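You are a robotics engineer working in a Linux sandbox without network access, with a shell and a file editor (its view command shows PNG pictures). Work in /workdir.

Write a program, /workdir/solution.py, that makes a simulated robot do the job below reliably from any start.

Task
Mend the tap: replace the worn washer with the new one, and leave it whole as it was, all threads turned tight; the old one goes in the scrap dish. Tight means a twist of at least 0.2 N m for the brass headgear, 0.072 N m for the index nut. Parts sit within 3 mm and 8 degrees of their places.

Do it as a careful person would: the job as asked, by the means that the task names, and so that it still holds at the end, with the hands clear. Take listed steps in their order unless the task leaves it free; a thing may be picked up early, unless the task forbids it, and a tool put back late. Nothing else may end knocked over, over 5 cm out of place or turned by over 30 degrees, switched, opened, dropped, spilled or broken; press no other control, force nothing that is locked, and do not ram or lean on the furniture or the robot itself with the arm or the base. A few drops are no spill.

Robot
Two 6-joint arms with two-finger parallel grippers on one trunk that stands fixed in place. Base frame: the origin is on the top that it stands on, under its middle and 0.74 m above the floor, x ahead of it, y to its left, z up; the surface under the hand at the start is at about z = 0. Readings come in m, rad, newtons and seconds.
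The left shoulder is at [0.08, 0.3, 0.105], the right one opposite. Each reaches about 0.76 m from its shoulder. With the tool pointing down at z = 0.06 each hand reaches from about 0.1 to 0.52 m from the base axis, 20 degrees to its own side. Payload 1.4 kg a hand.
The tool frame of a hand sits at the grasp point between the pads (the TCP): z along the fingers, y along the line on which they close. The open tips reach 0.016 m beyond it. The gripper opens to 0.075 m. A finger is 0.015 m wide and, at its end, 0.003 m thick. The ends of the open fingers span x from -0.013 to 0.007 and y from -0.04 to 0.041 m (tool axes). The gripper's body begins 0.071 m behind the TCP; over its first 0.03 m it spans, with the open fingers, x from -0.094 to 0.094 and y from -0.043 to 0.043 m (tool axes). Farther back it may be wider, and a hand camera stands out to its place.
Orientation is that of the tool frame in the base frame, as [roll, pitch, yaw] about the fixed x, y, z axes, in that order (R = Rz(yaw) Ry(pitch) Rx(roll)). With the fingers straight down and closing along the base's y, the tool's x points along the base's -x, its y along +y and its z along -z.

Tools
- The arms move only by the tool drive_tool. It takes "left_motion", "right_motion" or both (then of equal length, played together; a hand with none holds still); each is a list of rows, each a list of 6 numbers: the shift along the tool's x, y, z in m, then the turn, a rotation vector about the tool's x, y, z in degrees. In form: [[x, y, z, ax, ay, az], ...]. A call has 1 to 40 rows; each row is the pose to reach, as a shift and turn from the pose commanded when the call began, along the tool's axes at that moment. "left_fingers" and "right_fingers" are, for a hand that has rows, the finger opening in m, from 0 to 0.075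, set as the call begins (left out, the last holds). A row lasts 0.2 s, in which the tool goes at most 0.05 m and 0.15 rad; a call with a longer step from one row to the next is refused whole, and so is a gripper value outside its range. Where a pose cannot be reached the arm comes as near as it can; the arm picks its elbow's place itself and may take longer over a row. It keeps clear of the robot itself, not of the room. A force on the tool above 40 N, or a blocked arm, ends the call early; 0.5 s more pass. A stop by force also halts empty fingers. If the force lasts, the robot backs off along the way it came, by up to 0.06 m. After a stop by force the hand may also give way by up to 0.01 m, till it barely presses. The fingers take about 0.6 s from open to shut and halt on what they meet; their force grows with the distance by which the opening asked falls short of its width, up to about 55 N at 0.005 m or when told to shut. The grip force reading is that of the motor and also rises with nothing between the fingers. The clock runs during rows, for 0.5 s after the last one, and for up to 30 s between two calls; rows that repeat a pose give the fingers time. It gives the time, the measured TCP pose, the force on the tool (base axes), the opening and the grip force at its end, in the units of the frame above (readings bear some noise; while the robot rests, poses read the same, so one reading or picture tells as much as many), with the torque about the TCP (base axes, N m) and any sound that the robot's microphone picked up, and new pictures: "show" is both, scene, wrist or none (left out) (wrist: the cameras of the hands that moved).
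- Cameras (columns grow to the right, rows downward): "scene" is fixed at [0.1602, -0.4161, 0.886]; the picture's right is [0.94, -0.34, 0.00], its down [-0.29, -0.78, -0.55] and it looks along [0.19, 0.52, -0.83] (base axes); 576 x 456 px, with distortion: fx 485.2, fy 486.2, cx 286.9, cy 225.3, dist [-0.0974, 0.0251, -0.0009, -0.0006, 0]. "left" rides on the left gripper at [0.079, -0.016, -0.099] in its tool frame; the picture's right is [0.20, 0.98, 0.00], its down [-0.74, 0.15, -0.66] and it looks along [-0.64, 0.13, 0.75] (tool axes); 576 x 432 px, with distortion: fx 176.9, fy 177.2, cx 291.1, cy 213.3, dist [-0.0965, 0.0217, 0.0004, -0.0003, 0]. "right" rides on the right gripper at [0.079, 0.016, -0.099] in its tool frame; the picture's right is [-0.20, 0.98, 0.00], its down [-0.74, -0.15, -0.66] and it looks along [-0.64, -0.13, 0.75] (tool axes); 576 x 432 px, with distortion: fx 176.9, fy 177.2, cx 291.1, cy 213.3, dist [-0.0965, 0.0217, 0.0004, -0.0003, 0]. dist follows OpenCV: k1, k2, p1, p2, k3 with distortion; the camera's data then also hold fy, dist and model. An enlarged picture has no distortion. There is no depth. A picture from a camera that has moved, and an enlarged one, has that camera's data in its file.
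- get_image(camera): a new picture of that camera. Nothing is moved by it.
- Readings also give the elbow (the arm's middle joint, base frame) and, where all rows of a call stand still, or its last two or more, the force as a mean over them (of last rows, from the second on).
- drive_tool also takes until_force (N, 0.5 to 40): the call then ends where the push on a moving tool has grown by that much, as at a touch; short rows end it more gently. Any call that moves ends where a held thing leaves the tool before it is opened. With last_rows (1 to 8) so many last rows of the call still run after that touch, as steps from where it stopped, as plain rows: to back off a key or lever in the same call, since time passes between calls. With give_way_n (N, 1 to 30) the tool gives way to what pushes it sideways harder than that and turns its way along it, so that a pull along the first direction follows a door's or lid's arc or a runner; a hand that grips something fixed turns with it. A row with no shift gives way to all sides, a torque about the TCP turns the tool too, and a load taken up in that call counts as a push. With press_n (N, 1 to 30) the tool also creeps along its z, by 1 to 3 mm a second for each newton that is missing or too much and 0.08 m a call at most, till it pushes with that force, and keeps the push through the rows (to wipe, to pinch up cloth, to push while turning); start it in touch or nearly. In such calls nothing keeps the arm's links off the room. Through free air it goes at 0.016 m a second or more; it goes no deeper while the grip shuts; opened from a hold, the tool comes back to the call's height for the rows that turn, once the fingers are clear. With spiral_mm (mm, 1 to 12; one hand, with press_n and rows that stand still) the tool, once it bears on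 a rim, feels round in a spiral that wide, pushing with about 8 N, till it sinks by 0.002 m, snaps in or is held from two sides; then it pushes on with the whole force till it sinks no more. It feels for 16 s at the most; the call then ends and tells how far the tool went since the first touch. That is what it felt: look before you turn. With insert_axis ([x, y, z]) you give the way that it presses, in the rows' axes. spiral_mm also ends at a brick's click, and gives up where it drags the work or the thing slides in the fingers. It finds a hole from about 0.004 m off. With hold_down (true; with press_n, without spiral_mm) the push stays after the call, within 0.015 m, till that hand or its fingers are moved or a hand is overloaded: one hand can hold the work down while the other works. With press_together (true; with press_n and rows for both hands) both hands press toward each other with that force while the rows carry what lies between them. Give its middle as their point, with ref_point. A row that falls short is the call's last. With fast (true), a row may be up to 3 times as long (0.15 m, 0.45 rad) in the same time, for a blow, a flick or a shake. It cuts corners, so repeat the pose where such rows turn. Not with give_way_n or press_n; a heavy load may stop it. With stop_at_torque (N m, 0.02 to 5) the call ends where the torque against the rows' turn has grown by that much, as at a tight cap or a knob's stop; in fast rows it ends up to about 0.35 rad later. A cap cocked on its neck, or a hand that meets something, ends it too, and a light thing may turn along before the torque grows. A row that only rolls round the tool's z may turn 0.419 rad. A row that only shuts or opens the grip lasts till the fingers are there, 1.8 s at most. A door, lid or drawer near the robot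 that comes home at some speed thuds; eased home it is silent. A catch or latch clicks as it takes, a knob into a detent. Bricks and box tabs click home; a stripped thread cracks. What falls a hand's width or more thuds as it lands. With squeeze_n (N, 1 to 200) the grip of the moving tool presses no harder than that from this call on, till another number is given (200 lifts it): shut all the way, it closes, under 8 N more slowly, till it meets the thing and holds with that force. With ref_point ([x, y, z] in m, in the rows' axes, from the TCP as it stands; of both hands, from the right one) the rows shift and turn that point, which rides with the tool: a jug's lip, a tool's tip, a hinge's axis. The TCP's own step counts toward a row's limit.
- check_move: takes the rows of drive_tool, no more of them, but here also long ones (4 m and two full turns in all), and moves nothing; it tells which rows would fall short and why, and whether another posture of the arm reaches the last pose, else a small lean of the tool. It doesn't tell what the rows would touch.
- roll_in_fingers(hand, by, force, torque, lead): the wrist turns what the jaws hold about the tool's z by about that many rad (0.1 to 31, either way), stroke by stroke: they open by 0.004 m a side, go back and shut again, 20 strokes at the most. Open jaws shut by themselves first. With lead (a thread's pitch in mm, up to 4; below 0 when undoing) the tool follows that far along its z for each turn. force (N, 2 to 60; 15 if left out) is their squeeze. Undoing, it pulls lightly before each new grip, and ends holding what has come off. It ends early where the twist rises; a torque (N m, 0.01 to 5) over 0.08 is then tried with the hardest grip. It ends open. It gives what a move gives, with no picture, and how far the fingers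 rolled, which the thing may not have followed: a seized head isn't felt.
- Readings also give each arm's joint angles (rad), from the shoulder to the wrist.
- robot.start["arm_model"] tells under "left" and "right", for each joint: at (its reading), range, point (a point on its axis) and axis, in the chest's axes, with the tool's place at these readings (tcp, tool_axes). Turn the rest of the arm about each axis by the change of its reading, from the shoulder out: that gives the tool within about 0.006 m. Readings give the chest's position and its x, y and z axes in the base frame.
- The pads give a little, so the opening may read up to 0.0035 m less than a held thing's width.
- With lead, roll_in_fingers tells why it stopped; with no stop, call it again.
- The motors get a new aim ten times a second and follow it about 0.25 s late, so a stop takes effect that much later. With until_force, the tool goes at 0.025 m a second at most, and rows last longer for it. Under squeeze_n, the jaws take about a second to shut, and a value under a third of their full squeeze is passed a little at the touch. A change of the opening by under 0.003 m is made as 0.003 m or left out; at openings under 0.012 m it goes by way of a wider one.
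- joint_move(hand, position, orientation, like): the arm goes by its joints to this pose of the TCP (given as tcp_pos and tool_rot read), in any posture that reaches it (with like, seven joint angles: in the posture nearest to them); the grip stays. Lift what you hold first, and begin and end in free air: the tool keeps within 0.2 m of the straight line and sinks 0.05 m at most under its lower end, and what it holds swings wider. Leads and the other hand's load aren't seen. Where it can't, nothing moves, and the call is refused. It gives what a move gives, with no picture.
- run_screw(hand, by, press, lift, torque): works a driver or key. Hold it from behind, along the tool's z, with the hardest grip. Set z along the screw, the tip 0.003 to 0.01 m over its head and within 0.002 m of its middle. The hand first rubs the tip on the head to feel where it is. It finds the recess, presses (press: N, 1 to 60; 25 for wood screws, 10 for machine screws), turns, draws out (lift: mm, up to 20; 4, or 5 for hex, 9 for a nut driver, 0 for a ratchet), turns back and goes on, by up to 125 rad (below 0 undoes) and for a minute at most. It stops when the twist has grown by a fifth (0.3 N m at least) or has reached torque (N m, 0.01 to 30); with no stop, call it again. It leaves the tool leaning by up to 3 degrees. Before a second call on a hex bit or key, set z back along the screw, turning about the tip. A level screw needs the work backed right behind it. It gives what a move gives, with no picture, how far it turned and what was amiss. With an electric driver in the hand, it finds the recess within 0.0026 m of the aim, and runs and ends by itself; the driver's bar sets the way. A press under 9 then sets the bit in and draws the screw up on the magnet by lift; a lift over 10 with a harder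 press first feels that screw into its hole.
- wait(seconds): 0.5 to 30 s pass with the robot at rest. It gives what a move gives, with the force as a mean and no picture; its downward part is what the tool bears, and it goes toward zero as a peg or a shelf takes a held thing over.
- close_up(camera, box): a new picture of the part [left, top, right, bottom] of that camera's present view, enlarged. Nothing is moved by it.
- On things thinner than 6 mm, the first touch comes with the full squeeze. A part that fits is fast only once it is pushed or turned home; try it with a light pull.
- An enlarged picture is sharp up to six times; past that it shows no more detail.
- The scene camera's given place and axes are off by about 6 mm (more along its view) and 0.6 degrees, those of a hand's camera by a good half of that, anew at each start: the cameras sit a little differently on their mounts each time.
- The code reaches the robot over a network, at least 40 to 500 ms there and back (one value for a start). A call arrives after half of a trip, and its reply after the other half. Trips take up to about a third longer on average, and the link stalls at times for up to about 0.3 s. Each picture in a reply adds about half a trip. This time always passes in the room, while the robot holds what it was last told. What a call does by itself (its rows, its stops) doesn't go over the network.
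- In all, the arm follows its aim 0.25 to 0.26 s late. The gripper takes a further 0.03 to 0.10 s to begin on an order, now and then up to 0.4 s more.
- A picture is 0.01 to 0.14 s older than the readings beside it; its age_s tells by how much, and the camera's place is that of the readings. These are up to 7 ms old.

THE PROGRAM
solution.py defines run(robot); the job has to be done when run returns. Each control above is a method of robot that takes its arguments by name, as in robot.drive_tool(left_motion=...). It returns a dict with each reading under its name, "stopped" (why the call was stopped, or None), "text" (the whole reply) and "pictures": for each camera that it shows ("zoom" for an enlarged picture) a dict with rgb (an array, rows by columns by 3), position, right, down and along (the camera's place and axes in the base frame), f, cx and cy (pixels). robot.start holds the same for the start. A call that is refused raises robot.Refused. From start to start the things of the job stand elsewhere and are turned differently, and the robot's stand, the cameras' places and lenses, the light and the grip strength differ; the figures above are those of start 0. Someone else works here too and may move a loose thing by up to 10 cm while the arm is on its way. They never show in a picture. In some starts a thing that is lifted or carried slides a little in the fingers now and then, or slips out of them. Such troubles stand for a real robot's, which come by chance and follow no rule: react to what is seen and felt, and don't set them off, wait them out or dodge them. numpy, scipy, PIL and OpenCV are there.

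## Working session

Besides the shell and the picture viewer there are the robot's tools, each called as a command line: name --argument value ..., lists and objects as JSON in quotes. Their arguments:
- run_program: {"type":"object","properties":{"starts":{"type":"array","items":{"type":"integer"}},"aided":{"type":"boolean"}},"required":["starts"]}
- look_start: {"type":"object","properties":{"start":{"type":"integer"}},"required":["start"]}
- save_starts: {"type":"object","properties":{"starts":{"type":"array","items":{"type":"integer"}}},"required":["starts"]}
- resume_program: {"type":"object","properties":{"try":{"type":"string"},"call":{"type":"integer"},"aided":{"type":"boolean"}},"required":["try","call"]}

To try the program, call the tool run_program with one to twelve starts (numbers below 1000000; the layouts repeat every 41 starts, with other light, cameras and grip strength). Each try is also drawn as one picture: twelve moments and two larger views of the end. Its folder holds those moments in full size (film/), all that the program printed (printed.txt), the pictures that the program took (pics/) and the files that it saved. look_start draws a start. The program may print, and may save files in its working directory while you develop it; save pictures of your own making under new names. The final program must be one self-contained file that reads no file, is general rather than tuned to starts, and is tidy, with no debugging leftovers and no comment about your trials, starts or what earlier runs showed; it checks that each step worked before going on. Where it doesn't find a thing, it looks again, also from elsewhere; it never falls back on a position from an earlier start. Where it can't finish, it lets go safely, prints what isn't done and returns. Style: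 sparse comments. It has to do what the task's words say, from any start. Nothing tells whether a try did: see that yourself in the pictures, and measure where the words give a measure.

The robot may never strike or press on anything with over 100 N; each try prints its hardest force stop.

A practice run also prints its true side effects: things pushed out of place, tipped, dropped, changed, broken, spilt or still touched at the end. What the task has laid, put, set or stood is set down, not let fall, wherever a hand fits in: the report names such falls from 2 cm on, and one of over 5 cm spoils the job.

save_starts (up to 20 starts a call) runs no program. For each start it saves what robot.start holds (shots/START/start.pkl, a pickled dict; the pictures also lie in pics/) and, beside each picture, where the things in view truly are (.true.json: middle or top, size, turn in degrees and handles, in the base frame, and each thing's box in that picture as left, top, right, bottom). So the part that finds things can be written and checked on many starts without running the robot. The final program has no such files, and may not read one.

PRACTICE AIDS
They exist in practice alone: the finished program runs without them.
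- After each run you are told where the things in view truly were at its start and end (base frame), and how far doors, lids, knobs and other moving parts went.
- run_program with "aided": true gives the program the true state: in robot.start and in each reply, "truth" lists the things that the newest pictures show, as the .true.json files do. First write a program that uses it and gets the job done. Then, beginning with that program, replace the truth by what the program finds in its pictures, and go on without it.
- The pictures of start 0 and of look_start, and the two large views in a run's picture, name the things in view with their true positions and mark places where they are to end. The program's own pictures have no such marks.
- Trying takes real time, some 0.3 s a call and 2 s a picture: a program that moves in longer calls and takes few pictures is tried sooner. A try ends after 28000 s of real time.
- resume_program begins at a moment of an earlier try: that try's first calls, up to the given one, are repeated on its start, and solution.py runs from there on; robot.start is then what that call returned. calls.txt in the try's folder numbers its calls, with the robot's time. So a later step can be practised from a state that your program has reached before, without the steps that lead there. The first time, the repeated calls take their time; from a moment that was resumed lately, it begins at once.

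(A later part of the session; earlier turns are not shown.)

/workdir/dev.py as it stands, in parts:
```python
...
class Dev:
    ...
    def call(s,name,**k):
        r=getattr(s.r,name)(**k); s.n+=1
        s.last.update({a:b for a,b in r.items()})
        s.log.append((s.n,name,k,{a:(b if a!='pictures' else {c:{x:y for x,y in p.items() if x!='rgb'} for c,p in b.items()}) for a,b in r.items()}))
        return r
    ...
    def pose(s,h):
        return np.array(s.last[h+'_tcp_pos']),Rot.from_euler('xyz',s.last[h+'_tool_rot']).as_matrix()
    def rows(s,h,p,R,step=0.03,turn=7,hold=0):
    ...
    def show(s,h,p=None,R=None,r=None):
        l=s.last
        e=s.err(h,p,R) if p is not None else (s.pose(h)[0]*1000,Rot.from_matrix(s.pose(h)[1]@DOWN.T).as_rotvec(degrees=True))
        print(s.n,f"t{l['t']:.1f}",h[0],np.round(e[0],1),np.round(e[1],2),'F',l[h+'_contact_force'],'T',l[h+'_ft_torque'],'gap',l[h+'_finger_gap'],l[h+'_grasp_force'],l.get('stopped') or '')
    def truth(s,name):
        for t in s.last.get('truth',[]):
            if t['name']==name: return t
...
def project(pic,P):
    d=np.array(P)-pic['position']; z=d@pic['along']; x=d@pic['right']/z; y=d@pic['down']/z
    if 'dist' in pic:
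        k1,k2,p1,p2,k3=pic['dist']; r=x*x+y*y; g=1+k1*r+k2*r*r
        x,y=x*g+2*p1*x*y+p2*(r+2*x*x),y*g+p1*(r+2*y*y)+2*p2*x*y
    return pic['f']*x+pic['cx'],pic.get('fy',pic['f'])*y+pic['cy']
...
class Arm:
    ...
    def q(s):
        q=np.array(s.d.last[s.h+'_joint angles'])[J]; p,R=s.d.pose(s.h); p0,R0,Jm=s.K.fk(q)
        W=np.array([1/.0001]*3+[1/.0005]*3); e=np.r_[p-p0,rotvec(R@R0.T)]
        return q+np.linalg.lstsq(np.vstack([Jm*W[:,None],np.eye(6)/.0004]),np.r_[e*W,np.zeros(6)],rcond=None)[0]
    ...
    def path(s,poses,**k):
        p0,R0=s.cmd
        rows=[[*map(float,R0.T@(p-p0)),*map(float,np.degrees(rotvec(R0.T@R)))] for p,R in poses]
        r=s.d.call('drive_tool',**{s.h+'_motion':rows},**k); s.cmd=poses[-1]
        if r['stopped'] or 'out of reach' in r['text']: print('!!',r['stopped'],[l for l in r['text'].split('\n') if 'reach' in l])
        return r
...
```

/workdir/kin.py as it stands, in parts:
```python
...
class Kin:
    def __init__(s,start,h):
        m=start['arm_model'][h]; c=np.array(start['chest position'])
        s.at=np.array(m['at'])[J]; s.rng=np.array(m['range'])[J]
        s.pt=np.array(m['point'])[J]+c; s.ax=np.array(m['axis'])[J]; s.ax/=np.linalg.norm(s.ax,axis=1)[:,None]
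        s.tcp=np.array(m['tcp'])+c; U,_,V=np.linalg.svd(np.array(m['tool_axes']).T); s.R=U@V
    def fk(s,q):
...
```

```bash
cd /workdir; cat > core.py <<'E'
import numpy as np, cv2
from scipy.ndimage import gaussian_filter1d
from scipy.spatial.transform import Rotation

X, Y, Z = np.eye(3)
DOWN = np.diag([-1.0, 1.0, -1.0])
JOINTS = [0, 1, 3, 4, 5, 6]
TIP = np.array([0.0, 0.0, 0.016])
TILT = np.radians(15)
BOARD = dict(x=-0.03, half=(0.135, 0.25), top=0.009)
PLATE = dict(half=(0.06, 0.075), top=0.021, round=0.0015)

class Trouble(Exception):
    pass

def unit(v):
    return v / np.linalg.norm(v, axis=-1, keepdims=True)

def rot(v):
    return cv2.Rodrigues(np.asarray(v, float).reshape(3, 1))[0]

def rotvec(R):
    w = np.array([R[2, 1] - R[1, 2], R[0, 2] - R[2, 0], R[1, 0] - R[0, 1]]) / 2
    s, c = np.linalg.norm(w), (np.trace(R) - 1) / 2
    if s < 1e-6:
        return w if c > 0 else cv2.Rodrigues(R)[0].ravel()
    return w / s * np.arctan2(s, c)

def square(M):
    U, _, V = np.linalg.svd(np.array(M, float))
    return U @ V

def attitude(yaw, tilt=TILT):
    return rot(Z * yaw) @ rot(-Y * tilt) @ DOWN

class View:
    def __init__(self, pic):
        self.rgb = np.asarray(pic['rgb'])
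        self.c = np.array(pic['position'], float)
        self.R = square(np.array([pic['right'], pic['down'], pic['along']]).T)
        self.f = np.array([pic['f'], pic.get('fy', pic['f'])])
        self.pp = np.array([pic['cx'], pic['cy']])
        self.dist = pic.get('dist')
        self.h, self.w = self.rgb.shape[:2]

    def at(self, c, R):
        v = object.__new__(View)
        v.__dict__.update(self.__dict__, c=c, R=R)
        return v

    def px(self, P):
        d = (P - self.c) @ self.R
        xy = d[..., :2] / np.maximum(d[..., 2:], 1e-3)
        if self.dist is not None:
            k1, k2, p1, p2, _ = self.dist
            x, y = xy[..., 0], xy[..., 1]
            r = x * x + y * y
            g = 1 + k1 * r + k2 * r * r
            xy = np.stack([x * g + 2 * p1 * x * y + p2 * (r + 2 * x * x),
                           y * g + p1 * (r + 2 * y * y) + 2 * p2 * x * y], -1)
        return xy * self.f + self.pp

    def ray(self, uv):
        xy = (np.array(uv, float) - self.pp) / self.f
        if self.dist is not None:
            xy = cv2.undistortPoints(xy.reshape(-1, 1, 2), np.eye(3), np.array(self.dist, float)).reshape(xy.shape)
        return unit(np.concatenate([xy, np.ones(xy.shape[:-1] + (1,))], -1) @ self.R.T)

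    def on_level(self, uv, z):
        r = self.ray(uv)
        return self.c + r * ((z - self.c[2]) / r[..., 2:])

    def inside(self, uv, margin=3):
        return (uv > margin).all(-1) & (uv < [self.w - 1 - margin, self.h - 1 - margin]).all(-1)

def sample(F, uv):
    uv = np.asarray(uv, np.float32)
    shape = uv.shape[:-1]
    uv = uv.reshape(-1, shape[-1], 2)
    out = cv2.remap(F, uv[..., 0].copy(), uv[..., 1].copy(), cv2.INTER_LINEAR, borderMode=cv2.BORDER_REPLICATE)
    return out.reshape(shape + F.shape[2:])

def scan(F, uv, n, reach, sigma=1.0):
    s = np.arange(-reach - 3, reach + 3.01, 0.5)
    profile = sample(F, uv[:, None] + s[None, :, None] * n[:, None])
    g = gaussian_filter1d(profile, sigma * 2, axis=1, order=1, mode='nearest') * 2
    if g.ndim == 3:
        g = np.linalg.norm(g, axis=2)
    k, i = g[:, 6:-6].argmax(1) + 6, np.arange(len(uv))
    a, b, c = g[i, k - 1], g[i, k], g[i, k + 1]
    return s[k] + 0.25 * np.clip((a - c) / np.minimum(a - 2 * b + c, -1e-9), -2, 2), b * ((b >= a) & (b >= c))

def board_relative(view, blur=0.8):
    I = cv2.GaussianBlur(view.rgb.astype(np.float32), (0, 0), blur) + 4
    L = np.log(I)
    green = (2 * L[..., 1] - L[..., 0] - L[..., 2] > 0.3) & (L[..., 1] > L[..., 0] + 0.03) & (L[..., 1] > L[..., 2]) & (I[..., 1] > 40)
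    return I / (np.median(I[green], 0) if green.sum() > 200 else np.float32([105, 145, 105]))

def bench_edges(c):
    P, N, T, kind = [], [], [], []
    for axis, sign in [(0, 1), (0, -1), (1, 1), (1, -1)]:
        n, t = np.eye(3)[axis] * sign, np.eye(3)[1 - axis]
        half, rho = PLATE['half'], PLATE['round']
        beyond = c @ n - half[axis]
        e = n * (half[axis] - rho) + Z * (BOARD['top'] + rho if beyond > 0 else PLATE['top'] - rho)
        m = unit(np.cross(t, e - c))
        m *= np.sign(m @ n)
        P.append(e + m * rho + np.linspace(-1, 1, 40)[:, None] * (half[1 - axis] - 0.004) * t)
        N += [m] * 40
        kind += [2 if beyond > 0.012 else 0] * 40
        half = BOARD['half']
        e = X * BOARD['x'] + Z * BOARD['top'] + n * half[axis]
        P.append(e + np.linspace(-1, 1, 100)[:, None] * (half[1 - axis] - 0.006) * t)
        N += [-n] * 100
        kind += [1] * 100
        T += [t] * 140
    return np.concatenate(P), np.array(N), np.array(T), np.array(kind)

def edge_normals(v, P, N, T):
    uv = v.px(P)
    t = unit(v.px(P + T * 1e-4) - uv + 1e-12)
    n = np.stack([t[:, 1], -t[:, 0]], 1)
    n *= np.sign(((v.px(P + N * 1e-4) - uv) * n).sum(1))[:, None]
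    return uv, n, v.inside(uv) & (unit(P - v.c) @ v.R[:, 2] > 0.3)

def fit_bench(v, rough=False):
    I = board_relative(v)
    F = [I[..., 1] - 0.62 * I[..., 2], I[..., 1] - 0.62 * I[..., 0]]
    if rough:
        L = np.log(I)
        G = np.exp(-((L[..., 1] - L[..., 0]) ** 2 + (L[..., 1] - L[..., 2]) ** 2) / (2 * 0.15 ** 2))
        G = cv2.GaussianBlur(G.astype(np.float32), (0, 0), 2)
        grid = np.arange(-0.2, 0.2001, 0.008) * v.f[0]
        shifts = np.stack(np.meshgrid(grid, grid), -1).reshape(-1, 1, 2)
        best = (-np.inf,)
        for roll in np.radians([-6, -3, 0, 3, 6]):
            u = v.at(v.c, v.R @ rot(Z * roll))
            P, N, T, kind = bench_edges(u.c)
            uv, n, ok = edge_normals(u, P, N, T)
            uv, n = uv[ok & (kind != 1)], n[ok & (kind != 1)] * 0.018 * v.f[0]
            score = (sample(G, shifts + uv + n) - sample(G, shifts + uv - n)).sum(1)
            if score.max() > best[0]:
                best = (score.max(), u, uv.mean(0), shifts[score.argmax(), 0])
        _, u, middle, shift = best
        v = u.at(u.c, rot(np.cross(u.ray(middle + shift), u.ray(middle))) @ u.R)
    for i, reach in enumerate([12, 8, 6, 12, 8, 5, 3, 2, 2] if rough else [10, 6, 4, 2, 2]):
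        P, N, T, kind = bench_edges(v.c)
        uv, n, ok = edge_normals(v, P, N, T)
        if rough and i < 3:
            ok &= kind != 1
            kind = kind * 0
        ok &= kind < 2
        P, kind, uv, n = P[ok], kind[ok], uv[ok], n[ok]
        offset, strength = np.zeros((2, len(P)))
        for k in set(kind):
            offset[kind == k], strength[kind == k] = scan(F[k], uv[kind == k], n[kind == k], reach)
        e = uv + n * offset[:, None]
        out, ins = np.log(sample(I, e + n * 4)), np.log(sample(I, e - n * 4))
        good = (strength > 0.015) & (np.abs(out[:, 1] - out[:, 0]) < 0.15) & (np.abs(out[:, 1] - out[:, 2]) < 0.17)
        good &= np.where(kind == 0, ins[:, 2] - ins[:, 1], ins[:, 0] - ins[:, 1]) > 0.25
        P, n, e, kind = P[good], n[good], e[good], kind[good]
        for _ in range(3):
            def residual(x):
                return ((v.at(v.c + x[:3], rot(x[3:]) @ v.R).px(P) - e) * n).sum(1)
            r = residual(np.zeros(6))
            J = np.array([(residual(d * 1e-5) - r) / 1e-5 for d in np.eye(6)]).T
            w = 1 / (1 + (r / (reach * 0.25)) ** 2)
            H = J.T @ (J * w[:, None]) + np.diag([1e3] * 3 + [30] * 3)
            x = -np.linalg.solve(H, J.T @ (w * r))
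            v = v.at(v.c + x[:3], rot(x[3:]) @ v.R)
    v.obs = (P, n, e, kind, r)
    v.info = H
    return v

class Arm:
    def __init__(self, robot, side):
        self.robot, self.side = robot, side
        start = robot.start
        model, chest = start['arm_model'][side], np.array(start['chest position'])
        self.zero, self.limits = np.array(model['at'])[JOINTS], np.array(model['range'])[JOINTS]
        self.points, self.axes = np.array(model['point'])[JOINTS] + chest, unit(np.array(model['axis'])[JOINTS])
        self.tool = (np.array(model['tcp']) + chest, square(np.array(model['tool_axes']).T))
        self.lag = np.array([[8, 19, 11, 18, 17, 14], [-8, -24, -18, -18, -17, -15]]) * 1e-3
        self.error = np.zeros(6)
        self.origin = np.zeros(3)
        self.aim = None
        self.take(start)
        self.lens = View(start['pictures'][side])
        p, R = self.read
        self.mount = (R.T @ (self.lens.c - p), R.T @ self.lens.R)

    def fk(self, q):
        R, t, axes, points = np.eye(3), np.zeros(3), [], []
        for a, p, d in zip(self.axes, self.points, q - self.zero):
            axes.append(R @ a)
            points.append(R @ p + t)
            Q = rot(a * d)
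            t, R = t + R @ (p - Q @ p), R @ Q
        p, axes = R @ self.tool[0] + t, np.array(axes)
        return p, R @ self.tool[1], np.vstack([np.cross(axes, p - np.array(points)).T, axes.T])

    def ik(self, p, R, q):
        for _ in range(60):
            p0, R0, J = self.fk(q)
            e = np.r_[p - p0, rotvec(R @ R0.T)]
            if np.abs(e).max() < 1e-6:
                return q
            d = np.linalg.solve(J.T @ J + 1e-7 * np.eye(6), J.T @ e)
            q = q + d * min(1, 0.3 / np.abs(d).max())
        return None

    def take(self, reply):
        get = lambda key: np.array(reply[self.side + '_' + key])
        p, R = get('tcp_pos'), Rotation.from_euler('xyz', get('tool_rot')).as_matrix()
        q = get('joint angles')[JOINTS]
        p0, R0, J = self.fk(q)
        w = np.array([1e4] * 3 + [2e3] * 3)
        A = np.vstack([J * w[:, None], np.eye(6) * 2500])
        self.q = q + np.linalg.lstsq(A, np.r_[np.r_[p - p0, rotvec(R @ R0.T)] * w, np.zeros(6)], rcond=None)[0]
        self.read = (p, R)
        self.gap, self.force, self.torque = float(get('finger_gap')), get('contact_force'), get('ft_torque')
        self.reply = reply
        return reply

    def pose(self, q=None):
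        p, R, _ = self.fk((self.q if q is None else q) + self.error)
        return p + R @ TIP - self.origin, R

    def joints(self, p, R, near=None):
        q = self.ik(p + self.origin - R @ TIP, R, (self.q if near is None else near) + self.error)
        if q is None:
            raise Trouble('a place is out of reach')
        return q - self.error

    def bearing(self, p):
        d = p + self.origin - self.points[0]
        return np.arctan2(d[1], d[0])

    def jump(self, p, R):
        q = self.joints(p, R)
        p, R, _ = self.fk(q)
        self.take(self.robot.joint_move(hand=self.side, position=p.tolist(), orientation=Rotation.from_matrix(R).as_euler('xyz').tolist()))
        self.aim = q

    def send(self, aims, **options):
        steps, last = [], self.aim
        for q in aims:
            q = np.clip(q, self.limits[:, 0] + 0.02, self.limits[:, 1] - 0.02)
            (p0, R0, _), (p, R, _) = self.fk(last), self.fk(q)
            n = int(max(np.linalg.norm(p - p0) / 0.045, np.linalg.norm(rotvec(R0.T @ R)) / 0.14)) + 1
            steps += [last + (q - last) * (k + 1) / n for k in range(n)]
            last = q
        for k in range(0, len(steps), 40):
            p0, R0, _ = self.fk(self.aim)
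            rows = []
            for q in steps[k:k + 40]:
                p, R, _ = self.fk(q)
                rows.append(np.r_[R0.T @ (p - p0), np.degrees(rotvec(R0.T @ R))].tolist())
            reply = self.take(self.robot.drive_tool(**{self.side + '_motion': rows}, **options))
            self.aim = q
            if reply['stopped'] or 'out of reach' in reply['text']:
                print('!!', reply['stopped'], [l for l in reply['text'].split('\n') if 'reach' in l])
        return reply

    def follow(self, path, hold=3, learn=True, **options):
        middle = self.lag.mean(0)
        aims, last, lead = [], self.q, middle
        for q in path:
            d = q - last
            lead = np.where(d > 3e-4, self.lag[0], np.where(d < -3e-4, self.lag[1], lead))
            aims.append(q + lead)
            last = q
        before = self.q
        self.send(aims + aims[-1:] * hold + [last + middle], **options)
        if learn:
            tail = last - ([before] + list(path))[max(0, len(path) - 4)]
            for j in range(6):
                if abs(tail[j]) > 0.012 and abs(last[j] - self.q[j]) < 0.02:
                    self.lag[int(tail[j] < 0), j] += 0.4 * (last[j] - self.q[j])

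    def line(self, p, R, step=0.03, turn=0.11, start=None):
        q = self.q if start is None else start
        p0, R0 = self.pose(q)
        w = rotvec(R0.T @ R)
        n = int(max(np.linalg.norm(p - p0) / step, np.linalg.norm(w) / turn)) + 1
        path = []
        for k in range(1, n + 1):
            q = self.joints(p0 + (p - p0) * k / n, R0 @ rot(w * k / n), q)
            path.append(q)
        return path

    def move(self, p, R, step=0.03, **options):
        self.follow(self.line(np.array(p, float), R, step), **options)

    def fingers(self, gap, rows=4, **options):
        self.send([self.aim] * rows, **{self.side + '_fingers': float(gap)}, **options)

    def camera(self, view=None):
        p, R = self.pose()
        return (view or self.lens).at(p + R @ (self.mount[0] - TIP), R @ self.mount[1])

    def picture(self, point=None, half=48):
        if point is None:
            reply = self.take(self.robot.get_image(camera=self.side))
            return self.camera(View(reply['pictures'][self.side]))
        size = np.array([half, half * 0.75])
        uv = np.clip(self.camera().px(np.array(point, float)), size, [self.lens.w, self.lens.h] - size)
        reply = self.robot.close_up(camera=self.side, box=[int(a) for a in np.r_[uv - size, uv + size]])
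        return self.camera(View(reply['pictures']['zoom']))

    def correct(self, view):
        R = view.R @ self.mount[1].T
        self.error = self.ik(view.c + self.origin - R @ self.mount[0], R, self.q + self.error) - self.q
E
cat > harness.py <<'E'
import pickle,os,numpy as np,cv2
from core import *
np.set_printoptions(precision=2,suppress=True,linewidth=220)
class Rob:
    """Counts calls and keeps the newest truth."""
    def __init__(s,robot,n=0):
        s.r=robot; s.start=robot.start; s.n=n; s.truth={}; s.Refused=robot.Refused; s.see(robot.start); s.k=0
    def see(s,r):
        for t in r.get('truth') or []: s.truth[t['name']]=t
    def __getattr__(s,name):
        if name.startswith('__'): raise AttributeError
        def f(**k):
            r=getattr(s.r,name)(**k); s.n+=1; s.see(r); s.last=r
            for l in r['text'].split('\n'):
                if 'sound' in l or 'heard' in l: print('  ##',s.n,l)
            return r
        return f
    def __reduce__(s): return (type(None),())
def keep(rob,tag,view,arm=None,**k):
    d=dict(view=view,n=rob.n,truth=dict(rob.truth),**k)
    if arm: d.update(q=arm.q,aim=arm.aim,error=arm.error,mount=arm.mount,gap=arm.gap,pose=arm.pose(),origin=arm.origin)
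    rob.k+=1; pickle.dump(d,open(f'v_{rob.k:03d}_{tag}.pkl','wb'))
def show(arm,tag='',target=None):
    p,R=arm.pose(); z=R[:,2]; yaw=np.degrees(np.arctan2(-R[0,1],R[1,1]))
    print(arm.robot.n,tag,'p',(p-(0 if target is None else target))*1000,f'yaw {yaw:.1f} tilt {np.degrees(np.arctan2(-R[2,0],-R[2,2])):.1f} side {np.degrees(np.arcsin(R[2,1])):.1f}','lag',np.round((arm.aim-arm.q-arm.lag.mean(0))*1000),'F',arm.force,'T',arm.torque,f'gap {arm.gap*1000:.1f}',arm.reply.get(arm.side+'_grasp_force'))
def checkpoint(rob,obj,tag):
    pickle.dump((rob.n,obj),open(f'cp_{tag}.pkl','wb')); print('checkpoint',tag,'call',rob.n)
def draw(v,pts,out=None,col=(255,0,255),up=2,im=None):
    if im is None: im=cv2.resize(v.rgb,None,fx=up,fy=up,interpolation=cv2.INTER_CUBIC)
    for u in np.asarray(pts).reshape(-1,2):
        if np.abs(u).max()<5000:
            x,y=(int(round(a)) for a in (u+.5)*up-.5); cv2.rectangle(im,(x,y),(x+(up>1),y+(up>1)),col,-1)
    if out: cv2.imwrite(out,im[...,::-1])
    return im
E
cat > solution.py <<'E'
import sys; sys.path.insert(0,'/workdir')
from harness import *
def run(robot):
    rob=Rob(robot); L=Arm(rob,'left')
    T=np.array(rob.truth['index nut']['centre']); T[2]=0; L.origin=T
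    p,R=L.pose(); L.jump(np.array([p[0]-.02,p[1]+.02,.19]),attitude(0,.35))
    az=L.bearing(np.zeros(3))
    L.move([0,0,.19],attitude(az,.35)); 
    def look(tag,rough=False):
        v=L.picture(); u=fit_bench(v,rough); e=L.error; L.correct(u); keep(rob,tag,u,L)
        print(tag,'err',L.error*1000,'jump',(u.c-v.c)*1000,np.degrees(rotvec(u.R@v.R.T)),len(u.obs[0]))
    look('wide',True)
    for dy,z in [(0,.165),(50,.165),(0,.165),(-50,.165),(0,.165)]:
        P=np.array([0,0,z]); L.move(P,attitude(az+np.radians(dy))); show(L,'hover',P); look('wide')
        keep(rob,'zoom',L.picture([0,0,.05],110),L)
    for P in ([-.05,-.14,.16],[-.05,-.14,.08],[-.05,-.14,.16],[-.11,0.0,.16],[-.11,0.11,.16],[-.11,0.11,.05]):
        P=np.array(P); L.move(P,attitude(L.bearing(P))); show(L,'hover',P); look('wide')
        if P[2]==.08:
            for g in (.075,.02,.075):
                L.fingers(g); keep(rob,'fing',L.picture(L.pose()[0],72),L)
    print(L.lag*1000)
E
```

```text
(no output)
```

run_program --starts '[0,5,9,16]' --aided true

```text
start 0: the program crashed; ended at 4 s after 3 calls; force stops 0; side effects: wash shorts is still touched; picture: runs/008_start0/film.png
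truly, at the start (base frame, m): new washer middle [0.433, -0.032, 0.029], turned -34.0 degrees; brass headgear middle [0.375, 0.1, 0.1], turned -90.0 degrees; chrome shroud middle [0.375, 0.1, 0.086], turned -90.0 degrees; cross handle middle [0.375, 0.1, 0.121], turned -90.0 degrees; marker ring middle [0.375, 0.1, 0.129], turned -90.0 degrees; index nut middle [0.375, 0.1, 0.139], turned -90.0 degrees; tap scrap top [0.375, 0.275, 0.013], turned -90.0 degrees; red shorts middle [0.411, -0.294, 0.033], its own corners (two of the hem, then the upper outer ends) [[0.363, -0.284, 0.001], [0.369, -0.402, 0.001], [0.478, -0.414, 0.005], [0.504, -0.266, 0.003]], the middle of its top edge [0.433, -0.371, 0.001], 18% lying open; scrap dish middle [0.375, 0.275, 0.02], turned -90.0 degrees; spare tap body middle [0.358, 0.1, 0.039], turned -90.0 degrees; tap mending board middle [0.345, 0.1, 0.005], turned -90.0 degrees; teal t-shirt middle [0.419, 0.525, 0.035], its own corners (two of the hem, then the upper outer ends) [[0.338, 0.53, 0.002], [0.414, 0.548, 0.001], [0.435, 0.427, 0.001], [0.358, 0.598, 0.003]], the middle of its top edge [0.511, 0.472, 0.002], 17% lying open; tea towel middle [0.722, -0.261, 0.191], its own corners [[0.856, -0.25, 0.088], [0.611, -0.25, 0.066], [0.593, -0.272, 0.082], [0.833, -0.266, 0.065]], 10% lying open; tap leaflet middle [0.673, 0.097, 0.133], turned -91.0 degrees; tea towel middle [0.784, -0.259, -0.104], its own corners [[0.927, -0.249, -0.205], [0.661, -0.246, -0.229], [0.642, -0.265, -0.205], [0.913, -0.268, -0.225]], 10% lying open
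truly, at the end (base frame, m): new washer middle [0.433, -0.032, 0.029], turned -34.0 degrees; brass headgear middle [0.375, 0.1, 0.1], turned -90.0 degrees; chrome shroud middle [0.375, 0.1, 0.086], turned -90.0 degrees; cross handle middle [0.375, 0.1, 0.121], turned -90.0 degrees; marker ring middle [0.375, 0.1, 0.129], turned -90.0 degrees; index nut middle [0.375, 0.1, 0.139], turned -90.0 degrees; tap scrap top [0.375, 0.275, 0.013], turned -90.0 degrees; red shorts middle [0.411, -0.294, 0.033], its own corners (two of the hem, then the upper outer ends) [[0.363, -0.284, 0.001], [0.369, -0.402, 0.001], [0.478, -0.414, 0.005], [0.504, -0.266, 0.003]], the middle of its top edge [0.433, -0.371, 0.001], 18% lying open; spare tap body middle [0.358, 0.1, 0.039], turned -90.0 degrees; tap mending board middle [0.345, 0.1, 0.005], turned -90.0 degrees; scrap dish middle [0.375, 0.275, 0.02], turned -90.0 degrees; tap leaflet middle [0.673, 0.097, 0.133], turned -91.0 degrees; tea towel middle [0.722, -0.261, 0.191], its own corners [[0.856, -0.25, 0.088], [0.611, -0.25, 0.066], [0.593, -0.272, 0.082], [0.833, -0.266, 0.065]], 10% lying open; tea towel middle [0.784, -0.259, -0.104], its own corners [[0.927, -0.249, -0.205], [0.661, -0.246, -0.229], [0.642, -0.265, -0.205], [0.913, -0.268, -0.225]], 10% lying open
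Traceback (most recent call last):
  File "solution.py", line 12, in run
    look('wide',True)
    ~~~~^^^^^^^^^^^^^
  File "solution.py", line 10, in look
    v=L.picture(); u=fit_bench(v,rough); e=L.error; L.correct(u); keep(rob,tag,u,L)
  File "/workdir/core.py", line 304, in picture
    reply = self.take(self.robot.get_image(camera=self.side))
  File "/workdir/core.py", line 214, in take
    p, R = get('tcp_pos'), Rotation.from_euler('xyz', get('tool_rot')).as_matrix()
           ~~~^^^^^^^^^^^
  File "/workdir/core.py", line 213, in <lambda>
    get = lambda key: np.array(reply[self.side + '_' + key])
                               ~~~~~^^^^^^^^^^^^^^^^^^^^^^^
KeyError: 'left_tcp_pos'

start 5: the program crashed; ended at 4 s after 3 calls; force stops 0; side effects: none; picture: runs/008_start5/film.png
truly, at the start (base frame, m): new washer middle [0.392, 0.039, 0.029], turned 69.0 degrees; brass headgear middle [0.375, 0.2, 0.1], turned -90.0 degrees; chrome shroud middle [0.375, 0.2, 0.086], turned -90.0 degrees; cross handle middle [0.375, 0.2, 0.121], turned -90.0 degrees; marker ring middle [0.375, 0.2, 0.129], turned -90.0 degrees; index nut middle [0.375, 0.2, 0.139], turned -90.0 degrees; tap scrap top [0.375, 0.375, 0.013], turned -90.0 degrees; red shorts middle [0.412, -0.195, 0.033], its own corners (two of the hem, then the upper outer ends) [[0.363, -0.184, 0.001], [0.369, -0.302, 0.001], [0.478, -0.314, 0.004], [0.504, -0.166, 0.003]], the middle of its top edge [0.433, -0.271, 0.001], 18% lying open; spare tap body middle [0.358, 0.2, 0.039], turned -90.0 degrees; scrap dish middle [0.375, 0.375, 0.02], turned -90.0 degrees; tap mending board middle [0.345, 0.2, 0.005], turned -90.0 degrees; tap leaflet middle [0.66, 0.239, 0.133], turned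 -87.0 degrees; teal t-shirt middle [0.419, 0.625, 0.035], its own corners (two of the hem, then the upper outer ends) [[0.338, 0.63, 0.002], [0.414, 0.648, 0.001], [0.435, 0.527, 0.001], [0.358, 0.698, 0.003]], the middle of its top edge [0.511, 0.572, 0.002], 17% lying open; tea towel middle [0.722, -0.161, 0.191], its own corners [[0.856, -0.15, 0.088], [0.611, -0.15, 0.066], [0.593, -0.172, 0.082], [0.833, -0.166, 0.065]], 10% lying open
truly, at the end (base frame, m): new washer middle [0.392, 0.039, 0.029], turned 69.0 degrees; chrome shroud middle [0.375, 0.2, 0.086], turned -90.0 degrees; cross handle middle [0.375, 0.2, 0.121], turned -90.0 degrees; marker ring middle [0.375, 0.2, 0.129], turned -90.0 degrees; index nut middle [0.375, 0.2, 0.139], turned -90.0 degrees; tap scrap top [0.375, 0.375, 0.013], turned -90.0 degrees; red shorts middle [0.412, -0.195, 0.033], its own corners (two of the hem, then the upper outer ends) [[0.363, -0.184, 0.001], [0.369, -0.302, 0.001], [0.478, -0.314, 0.004], [0.504, -0.166, 0.003]], the middle of its top edge [0.433, -0.271, 0.001], 18% lying open; spare tap body middle [0.358, 0.2, 0.039], turned -90.0 degrees; tap mending board middle [0.345, 0.2, 0.005], turned -90.0 degrees; scrap dish middle [0.375, 0.375, 0.02], turned -90.0 degrees; tap leaflet middle [0.66, 0.239, 0.133], turned -87.0 degrees; tea towel middle [0.722, -0.161, 0.191], its own corners [[0.856, -0.15, 0.088], [0.611, -0.15, 0.066], [0.593, -0.172, 0.082], [0.833, -0.166, 0.065]], 10% lying open
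Traceback (most recent call last):
  File "solution.py", line 12, in run
    look('wide',True)
    ~~~~^^^^^^^^^^^^^
  File "solution.py", line 10, in look
    v=L.picture(); u=fit_bench(v,rough); e=L.error; L.correct(u); keep(rob,tag,u,L)
  File "/workdir/core.py", line 304, in picture
    reply = self.take(self.robot.get_image(camera=self.side))
  File "/workdir/core.py", line 214, in take
    p, R = get('tcp_pos'), Rotation.from_euler('xyz', get('tool_rot')).as_matrix()
           ~~~^^^^^^^^^^^
  File "/workdir/core.py", line 213, in <lambda>
    get = lambda key: np.array(reply[self.side + '_' + key])
                               ~~~~~^^^^^^^^^^^^^^^^^^^^^^^
KeyError: 'left_tcp_pos'

start 9: the program crashed; ended at 4 s after 3 calls; force stops 0; side effects: none; picture: runs/008_start9/film.png
truly, at the start (base frame, m): new washer middle [0.324, 0.096, 0.029], turned 12.0 degrees; brass headgear middle [0.325, 0.2, 0.1], turned -90.0 degrees; chrome shroud middle [0.325, 0.2, 0.086], turned -90.0 degrees; cross handle middle [0.325, 0.2, 0.121], turned -90.0 degrees; marker ring middle [0.325, 0.2, 0.129], turned -90.0 degrees; index nut middle [0.325, 0.2, 0.139], turned -90.0 degrees; tap scrap top [0.325, 0.375, 0.013], turned -90.0 degrees; red shorts middle [0.362, -0.195, 0.033], its own corners (two of the hem, then the upper outer ends) [[0.313, -0.184, 0.001], [0.319, -0.302, 0.001], [0.428, -0.314, 0.004], [0.454, -0.166, 0.003]], the middle of its top edge [0.383, -0.271, 0.001], 18% lying open; scrap dish middle [0.325, 0.375, 0.02], turned -90.0 degrees; spare tap body middle [0.308, 0.2, 0.039], turned -90.0 degrees; tap mending board middle [0.295, 0.2, 0.005], turned -90.0 degrees; tap leaflet middle [0.632, 0.22, 0.133], turned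 -100.0 degrees; tea towel middle [0.672, -0.161, 0.191], its own corners [[0.806, -0.15, 0.088], [0.561, -0.15, 0.066], [0.543, -0.172, 0.082], [0.783, -0.166, 0.065]], 10% lying open; teal t-shirt middle [0.369, 0.625, 0.035], its own corners (two of the hem, then the upper outer ends) [[0.288, 0.63, 0.002], [0.364, 0.648, 0.001], [0.385, 0.527, 0.001], [0.308, 0.698, 0.003]], the middle of its top edge [0.461, 0.572, 0.002], 17% lying open; tea towel middle [0.734, -0.159, -0.104], its own corners [[0.877, -0.149, -0.205], [0.611, -0.146, -0.229], [0.592, -0.165, -0.205], [0.863, -0.168, -0.225]], 10% lying open
truly, at the end (base frame, m): new washer middle [0.324, 0.096, 0.029], turned 12.0 degrees; chrome shroud middle [0.325, 0.2, 0.086], turned -90.0 degrees; cross handle middle [0.325, 0.2, 0.121], turned -90.0 degrees; marker ring middle [0.325, 0.2, 0.129], turned -90.0 degrees; index nut middle [0.325, 0.2, 0.139], turned -90.0 degrees; tap scrap top [0.325, 0.375, 0.013], turned -90.0 degrees; red shorts middle [0.362, -0.195, 0.033], its own corners (two of the hem, then the upper outer ends) [[0.313, -0.184, 0.001], [0.319, -0.302, 0.001], [0.428, -0.314, 0.004], [0.454, -0.166, 0.003]], the middle of its top edge [0.383, -0.271, 0.001], 18% lying open; spare tap body middle [0.308, 0.2, 0.039], turned -90.0 degrees; tap mending board middle [0.295, 0.2, 0.005], turned -90.0 degrees; scrap dish middle [0.325, 0.375, 0.02], turned -90.0 degrees; tea towel middle [0.672, -0.161, 0.191], its own corners [[0.806, -0.15, 0.088], [0.561, -0.15, 0.066], [0.543, -0.172, 0.082], [0.783, -0.166, 0.065]], 10% lying open; tap leaflet middle [0.632, 0.22, 0.133], turned -100.0 degrees; tea towel middle [0.734, -0.159, -0.104], its own corners [[0.877, -0.149, -0.205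], [0.611, -0.146, -0.229], [0.592, -0.165, -0.205], [0.863, -0.168, -0.225]], 10% lying open
Traceback (most recent call last):
  File "solution.py", line 12, in run
    look('wide',True)
    ~~~~^^^^^^^^^^^^^
  File "solution.py", line 10, in look
    v=L.picture(); u=fit_bench(v,rough); e=L.error; L.correct(u); keep(rob,tag,u,L)
  File "/workdir/core.py", line 304, in picture
    reply = self.take(self.robot.get_image(camera=self.side))
  File "/workdir/core.py", line 214, in take
    p, R = get('tcp_pos'), Rotation.from_euler('xyz', get('tool_rot')).as_matrix()
           ~~~^^^^^^^^^^^
  File "/workdir/core.py", line 213, in <lambda>
    get = lambda key: np.array(reply[self.side + '_' + key])
                               ~~~~~^^^^^^^^^^^^^^^^^^^^^^^
KeyError: 'left_tcp_pos'

start 16: the program crashed; ended at 4 s after 3 calls; force stops 0; side effects: none; picture: runs/008_start16/film.png
truly, at the start (base frame, m): new washer middle [0.425, -0.024, 0.029], turned 108.0 degrees; brass headgear middle [0.375, 0.15, 0.1], turned -90.0 degrees; chrome shroud middle [0.375, 0.15, 0.086], turned -90.0 degrees; cross handle middle [0.375, 0.15, 0.121], turned -90.0 degrees; marker ring middle [0.375, 0.15, 0.129], turned -90.0 degrees; index nut middle [0.375, 0.15, 0.139], turned -90.0 degrees; tap scrap top [0.375, 0.325, 0.013], turned -90.0 degrees; red shorts middle [0.412, -0.245, 0.033], its own corners (two of the hem, then the upper outer ends) [[0.363, -0.234, 0.001], [0.369, -0.352, 0.001], [0.478, -0.364, 0.004], [0.504, -0.216, 0.003]], the middle of its top edge [0.433, -0.321, 0.001], 18% lying open; scrap dish middle [0.375, 0.325, 0.02], turned -90.0 degrees; spare tap body middle [0.358, 0.15, 0.039], turned -90.0 degrees; tap mending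 board middle [0.345, 0.15, 0.005], turned -90.0 degrees; teal t-shirt middle [0.419, 0.575, 0.035], its own corners (two of the hem, then the upper outer ends) [[0.338, 0.58, 0.002], [0.414, 0.598, 0.001], [0.435, 0.477, 0.001], [0.358, 0.648, 0.003]], the middle of its top edge [0.511, 0.522, 0.002], 17% lying open; tap leaflet middle [0.68, 0.139, 0.133], turned -98.0 degrees; tea towel middle [0.722, -0.211, 0.191], its own corners [[0.856, -0.2, 0.088], [0.611, -0.2, 0.066], [0.593, -0.222, 0.082], [0.833, -0.216, 0.065]], 10% lying open
truly, at the end (base frame, m): new washer middle [0.425, -0.024, 0.029], turned 108.0 degrees; brass headgear middle [0.375, 0.15, 0.1], turned -90.0 degrees; chrome shroud middle [0.375, 0.15, 0.086], turned -90.0 degrees; cross handle middle [0.375, 0.15, 0.121], turned -90.0 degrees; marker ring middle [0.375, 0.15, 0.129], turned -90.0 degrees; index nut middle [0.375, 0.15, 0.139], turned -90.0 degrees; tap scrap top [0.375, 0.325, 0.013], turned -90.0 degrees; red shorts middle [0.412, -0.245, 0.033], its own corners (two of the hem, then the upper outer ends) [[0.363, -0.234, 0.001], [0.369, -0.352, 0.001], [0.478, -0.364, 0.004], [0.504, -0.216, 0.003]], the middle of its top edge [0.433, -0.321, 0.001], 18% lying open; spare tap body middle [0.358, 0.15, 0.039], turned -90.0 degrees; tap mending board middle [0.345, 0.15, 0.005], turned -90.0 degrees; scrap dish middle [0.375, 0.325, 0.02], turned -90.0 degrees; tap leaflet middle [0.68, 0.139, 0.133], turned -98.0 degrees; tea towel middle [0.722, -0.211, 0.191], its own corners [[0.856, -0.2, 0.088], [0.611, -0.2, 0.066], [0.593, -0.222, 0.082], [0.833, -0.216, 0.065]], 10% lying open
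Traceback (most recent call last):
  File "solution.py", line 12, in run
    look('wide',True)
    ~~~~^^^^^^^^^^^^^
  File "solution.py", line 10, in look
    v=L.picture(); u=fit_bench(v,rough); e=L.error; L.correct(u); keep(rob,tag,u,L)
  File "/workdir/core.py", line 304, in picture
    reply = self.take(self.robot.get_image(camera=self.side))
  File "/workdir/core.py", line 214, in take
    p, R = get('tcp_pos'), Rotation.from_euler('xyz', get('tool_rot')).as_matrix()
           ~~~^^^^^^^^^^^
  File "/workdir/core.py", line 213, in <lambda>
    get = lambda key: np.array(reply[self.side + '_' + key])
                               ~~~~~^^^^^^^^^^^^^^^^^^^^^^^
KeyError: 'left_tcp_pos'
```

```bash
cd /workdir; for D in $(ls -d runs/* | tail -4); do echo $D; grep -v hover $D/printed.txt; grep hover $D/printed.txt | cut -d'l' -f1-2 | tr -s ' ' | tr '\n' ';'; echo; done
```

```text
runs/008_start0
Traceback (most recent call last):
  File "solution.py", line 12, in run
    look('wide',True)
    ~~~~^^^^^^^^^^^^^
  File "solution.py", line 10, in look
    v=L.picture(); u=fit_bench(v,rough); e=L.error; L.correct(u); keep(rob,tag,u,L)
  File "/workdir/core.py", line 304, in picture
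    reply = self.take(self.robot.get_image(camera=self.side))
  File "/workdir/core.py", line 214, in take
    p, R = get('tcp_pos'), Rotation.from_euler('xyz', get('tool_rot')).as_matrix()
           ~~~^^^^^^^^^^^
  File "/workdir/core.py", line 213, in <lambda>
    get = lambda key: np.array(reply[self.side + '_' + key])
                               ~~~~~^^^^^^^^^^^^^^^^^^^^^^^
KeyError: 'left_tcp_pos'

runs/008_start16
Traceback (most recent call last):
  File "solution.py", line 12, in run
    look('wide',True)
    ~~~~^^^^^^^^^^^^^
  File "solution.py", line 10, in look
    v=L.picture(); u=fit_bench(v,rough); e=L.error; L.correct(u); keep(rob,tag,u,L)
  File "/workdir/core.py", line 304, in picture
    reply = self.take(self.robot.get_image(camera=self.side))
  File "/workdir/core.py", line 214, in take
    p, R = get('tcp_pos'), Rotation.from_euler('xyz', get('tool_rot')).as_matrix()
           ~~~^^^^^^^^^^^
  File "/workdir/core.py", line 213, in <lambda>
    get = lambda key: np.array(reply[self.side + '_' + key])
                               ~~~~~^^^^^^^^^^^^^^^^^^^^^^^
KeyError: 'left_tcp_pos'

runs/008_start5
Traceback (most recent call last):
  File "solution.py", line 12, in run
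    look('wide',True)
    ~~~~^^^^^^^^^^^^^
  File "solution.py", line 10, in look
    v=L.picture(); u=fit_bench(v,rough); e=L.error; L.correct(u); keep(rob,tag,u,L)
  File "/workdir/core.py", line 304, in picture
    reply = self.take(self.robot.get_image(camera=self.side))
  File "/workdir/core.py", line 214, in take
    p, R = get('tcp_pos'), Rotation.from_euler('xyz', get('tool_rot')).as_matrix()
           ~~~^^^^^^^^^^^
  File "/workdir/core.py", line 213, in <lambda>
    get = lambda key: np.array(reply[self.side + '_' + key])
                               ~~~~~^^^^^^^^^^^^^^^^^^^^^^^
KeyError: 'left_tcp_pos'

runs/008_start9
Traceback (most recent call last):
  File "solution.py", line 12, in run
    look('wide',True)
    ~~~~^^^^^^^^^^^^^
  File "solution.py", line 10, in look
    v=L.picture(); u=fit_bench(v,rough); e=L.error; L.correct(u); keep(rob,tag,u,L)
  File "/workdir/core.py", line 304, in picture
    reply = self.take(self.robot.get_image(camera=self.side))
  File "/workdir/core.py", line 214, in take
    p, R = get('tcp_pos'), Rotation.from_euler('xyz', get('tool_rot')).as_matrix()
           ~~~^^^^^^^^^^^
  File "/workdir/core.py", line 213, in <lambda>
    get = lambda key: np.array(reply[self.side + '_' + key])
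                               ~~~~~^^^^^^^^^^^^^^^^^^^^^^^
KeyError: 'left_tcp_pos'
```

```bash
cd /workdir; python3 - <<'E'
s=open('core.py').read()
s=s.replace("""            reply = self.take(self.robot.get_image(camera=self.side))
            return self.camera(View(reply['pictures'][self.side]))
""","""            return self.camera(View(self.robot.get_image(camera=self.side)['pictures'][self.side]))
""")
open('core.py','w').write(s)
E
cat > last.sh <<'E'
#!/bin/bash
# newest run folders
n=$(ls /workdir/runs | tail -1 | cut -c1-3); ls -d /workdir/runs/${n}_*
E
chmod +x last.sh
```

```text
(no output)
```

run_program --starts '[0]' --aided true

```text
start 0: the program ran to its end; ended at 45 s after 36 calls; force stops 0; side effects: wash shorts is still touched; picture: runs/009_start0/film.png
truly, at the start (base frame, m): new washer middle [0.433, -0.032, 0.029], turned -34.0 degrees; brass headgear middle [0.375, 0.1, 0.1], turned -90.0 degrees; chrome shroud middle [0.375, 0.1, 0.086], turned -90.0 degrees; cross handle middle [0.375, 0.1, 0.121], turned -90.0 degrees; marker ring middle [0.375, 0.1, 0.129], turned -90.0 degrees; index nut middle [0.375, 0.1, 0.139], turned -90.0 degrees; tap scrap top [0.375, 0.275, 0.013], turned -90.0 degrees; red shorts middle [0.411, -0.294, 0.033], its own corners (two of the hem, then the upper outer ends) [[0.363, -0.284, 0.001], [0.369, -0.402, 0.001], [0.478, -0.414, 0.005], [0.504, -0.266, 0.003]], the middle of its top edge [0.433, -0.371, 0.001], 18% lying open; scrap dish middle [0.375, 0.275, 0.02], turned -90.0 degrees; spare tap body middle [0.358, 0.1, 0.039], turned -90.0 degrees; tap mending board middle [0.345, 0.1, 0.005], turned -90.0 degrees; teal t-shirt middle [0.419, 0.525, 0.035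], its own corners (two of the hem, then the upper outer ends) [[0.338, 0.53, 0.002], [0.414, 0.548, 0.001], [0.435, 0.427, 0.001], [0.358, 0.598, 0.003]], the middle of its top edge [0.511, 0.472, 0.002], 17% lying open; tea towel middle [0.722, -0.261, 0.191], its own corners [[0.856, -0.25, 0.088], [0.611, -0.25, 0.066], [0.593, -0.272, 0.082], [0.833, -0.266, 0.065]], 10% lying open; tap leaflet middle [0.673, 0.097, 0.133], turned -91.0 degrees; tea towel middle [0.784, -0.259, -0.104], its own corners [[0.927, -0.249, -0.205], [0.661, -0.246, -0.229], [0.642, -0.265, -0.205], [0.913, -0.268, -0.225]], 10% lying open
truly, at the end (base frame, m): new washer middle [0.433, -0.032, 0.029], turned -34.0 degrees; chrome shroud middle [0.375, 0.1, 0.086], turned -90.0 degrees; cross handle middle [0.375, 0.1, 0.121], turned -90.0 degrees; marker ring middle [0.375, 0.1, 0.129], turned -90.0 degrees; index nut middle [0.375, 0.1, 0.139], turned -90.0 degrees; tap scrap top [0.375, 0.275, 0.013], turned -90.0 degrees; red shorts middle [0.411, -0.294, 0.033], its own corners (two of the hem, then the upper outer ends) [[0.363, -0.284, 0.001], [0.369, -0.402, 0.001], [0.478, -0.414, 0.005], [0.504, -0.266, 0.003]], the middle of its top edge [0.433, -0.371, 0.001], 18% lying open; scrap dish middle [0.375, 0.275, 0.02], turned -90.0 degrees; tap mending board middle [0.345, 0.1, 0.005], turned -90.0 degrees; spare tap body middle [0.358, 0.1, 0.039], turned -90.0 degrees; tea towel middle [0.722, -0.261, 0.191], its own corners [[0.856, -0.25, 0.088], [0.611, -0.25, 0.066], [0.593, -0.272, 0.082], [0.833, -0.266, 0.065]], 10% lying open; teal t-shirt middle [0.419, 0.525, 0.035], its own corners (two of the hem, then the upper outer ends) [[0.338, 0.53, 0.002], [0.414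, 0.548, 0.001], [0.435, 0.427, 0.001], [0.358, 0.598, 0.003]], the middle of its top edge [0.511, 0.472, 0.002], 17% lying open; tap leaflet middle [0.673, 0.097, 0.133], turned -91.0 degrees; tea towel middle [0.784, -0.259, -0.104], its own corners [[0.927, -0.249, -0.205], [0.661, -0.246, -0.229], [0.642, -0.265, -0.205], [0.913, -0.268, -0.225]], 10% lying open
ide -0.0 lag [ 2.  3. -2. -2.  2.  5.] F [-0.5  0.6 -0.2] T [-0.03  0.02 -0.04] gap 75.1 0.0
wide err [ 24.31 -28.93  15.17  11.07  23.93  52.94] jump [-3.12 -9.5  -0.85] [ 0.43 -0.57  0.47] 303
10 hover p [-0.11  0.02 -0.96] yaw -32.3 tilt 14.7 side 0.1 lag [-1. -5.  3. -3. -3. -2.] F [ 0.6 -0.2 -0.4] T [-0.03 -0.01  0.  ] gap 75.1 0.0
wide err [  9.18 -35.65  25.06   5.39  17.12  31.99] jump [ 2.31  5.83 -0.37] [-0.14 -0.08 -0.39] 304
13 hover p [0.58 0.52 0.05] yaw -82.2 tilt 15.1 side 0.2 lag [ 1.  3. -5.  5. -2. -2.] F [ 0.2  0.5 -1.3] T [ 0.   -0.04  0.02] gap 75.1 0.1
wide err [-26.78 -26.65   8.3   19.23   1.57   5.62] jump [6.46 9.71 0.22] [-0.52  0.35  0.45] 286
16 hover p [ 0.16  0.56 -1.29] yaw -32.6 tilt 14.7 side -0.1 lag [ 2. -4.  0. -1.  2.  4.] F [ 1.3 -0.8  1.6] T [ 0.04  0.02 -0.01] gap 75.1 0.0
wide err [ -5.95 -35.5   24.97   6.17   5.77  19.97] jump [-4.58 -5.42 -1.57] [-0.14 -0.26 -0.34] 257
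19 hover p [-2.68 -1.37  3.05] yaw -52.3 tilt 15.2 side -0.3 lag [-4.  2.  7. -5.  4. -2.] F [ 1.7 -2.1  1.9] T [0.03 0.   0.01] gap 75.1 0.0
wide err [  8.03 -97.42 146.36 -68.25  11.82  32.79] jump [-7.66  0.71 -5.84] [-0.6  -0.63 -0.  ] 250
21 hover p [-1.89  0.57 -9.5 ] yaw -52.5 tilt 13.8 side 0.0 lag [ -2. -13.  -8.   4.   0.   3.] F [ 0.8 -1.5  0.4] T [-0.02  0.02  0.  ] gap 75.1 0.0
wide err [ 14.32 -50.15  64.53 -20.88  22.83  43.33] jump [ 2.96 -8.16  2.86] [0.87 0.07 0.37] 224
29 hover p [ 1.34 -1.19 -1.5 ] yaw -52.0 tilt 14.9 side 0.2 lag [-1. -9. 10. -2. -4. -1.] F [ 3.  -4.4  3.2] T [ 0.05 -0.01  0.01] gap 75.1 0.1
wide err [   8.43 -104.37  165.07  -76.78   13.84   34.09] jump [-1.57  5.98 -3.18] [-0.65 -0.06 -0.31] 247
31 hover p [-1.56  3.19  4.94] yaw -44.5 tilt 15.3 side -0.1 lag [  5.  11.   5. -12.   4.   8.] F [-0.5  0.6  0.5] T [0.08 0.02 0.01] gap 75.1 0.0
wide err [ 25.17 -36.19  14.79  12.43  30.23  50.78] jump [  5.43 -10.95  20.33] [ 0.75 -0.17  0.21] 391
33 hover p [ 1.95 -1.28  3.4 ] yaw -23.9 tilt 15.8 side 0.0 lag [-2.  2.  8.  1. -0.  0.] F [ 0.2 -0.8 -0.7] T [0.01 0.01 0.  ] gap 75.1 0.0
wide err [ 17.24 -44.36   8.63  21.63  23.36  41.89] jump [-1.35  2.3   2.61] [-0.34 -0.17 -0.14] 404
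35 hover p [-1.81 -0.15 -2.4 ] yaw -23.5 tilt 14.7 side 0.1 lag [-6. -1. -7.  3. -5. -9.] F [0.6 0.4 0.4] T [-0.02 -0.03 -0.02] gap 75.1 0.1
wide err [ 18.84 -48.19  11.48  28.39  24.01  48.43] jump [-2.03 -0.13  0.48] [0.08 0.32 0.28] 266
[[  7.3   17.91  11.84  15.81  19.08  18.11]
 [ -7.98 -24.16 -10.38 -21.82 -18.07 -16.61]]
```

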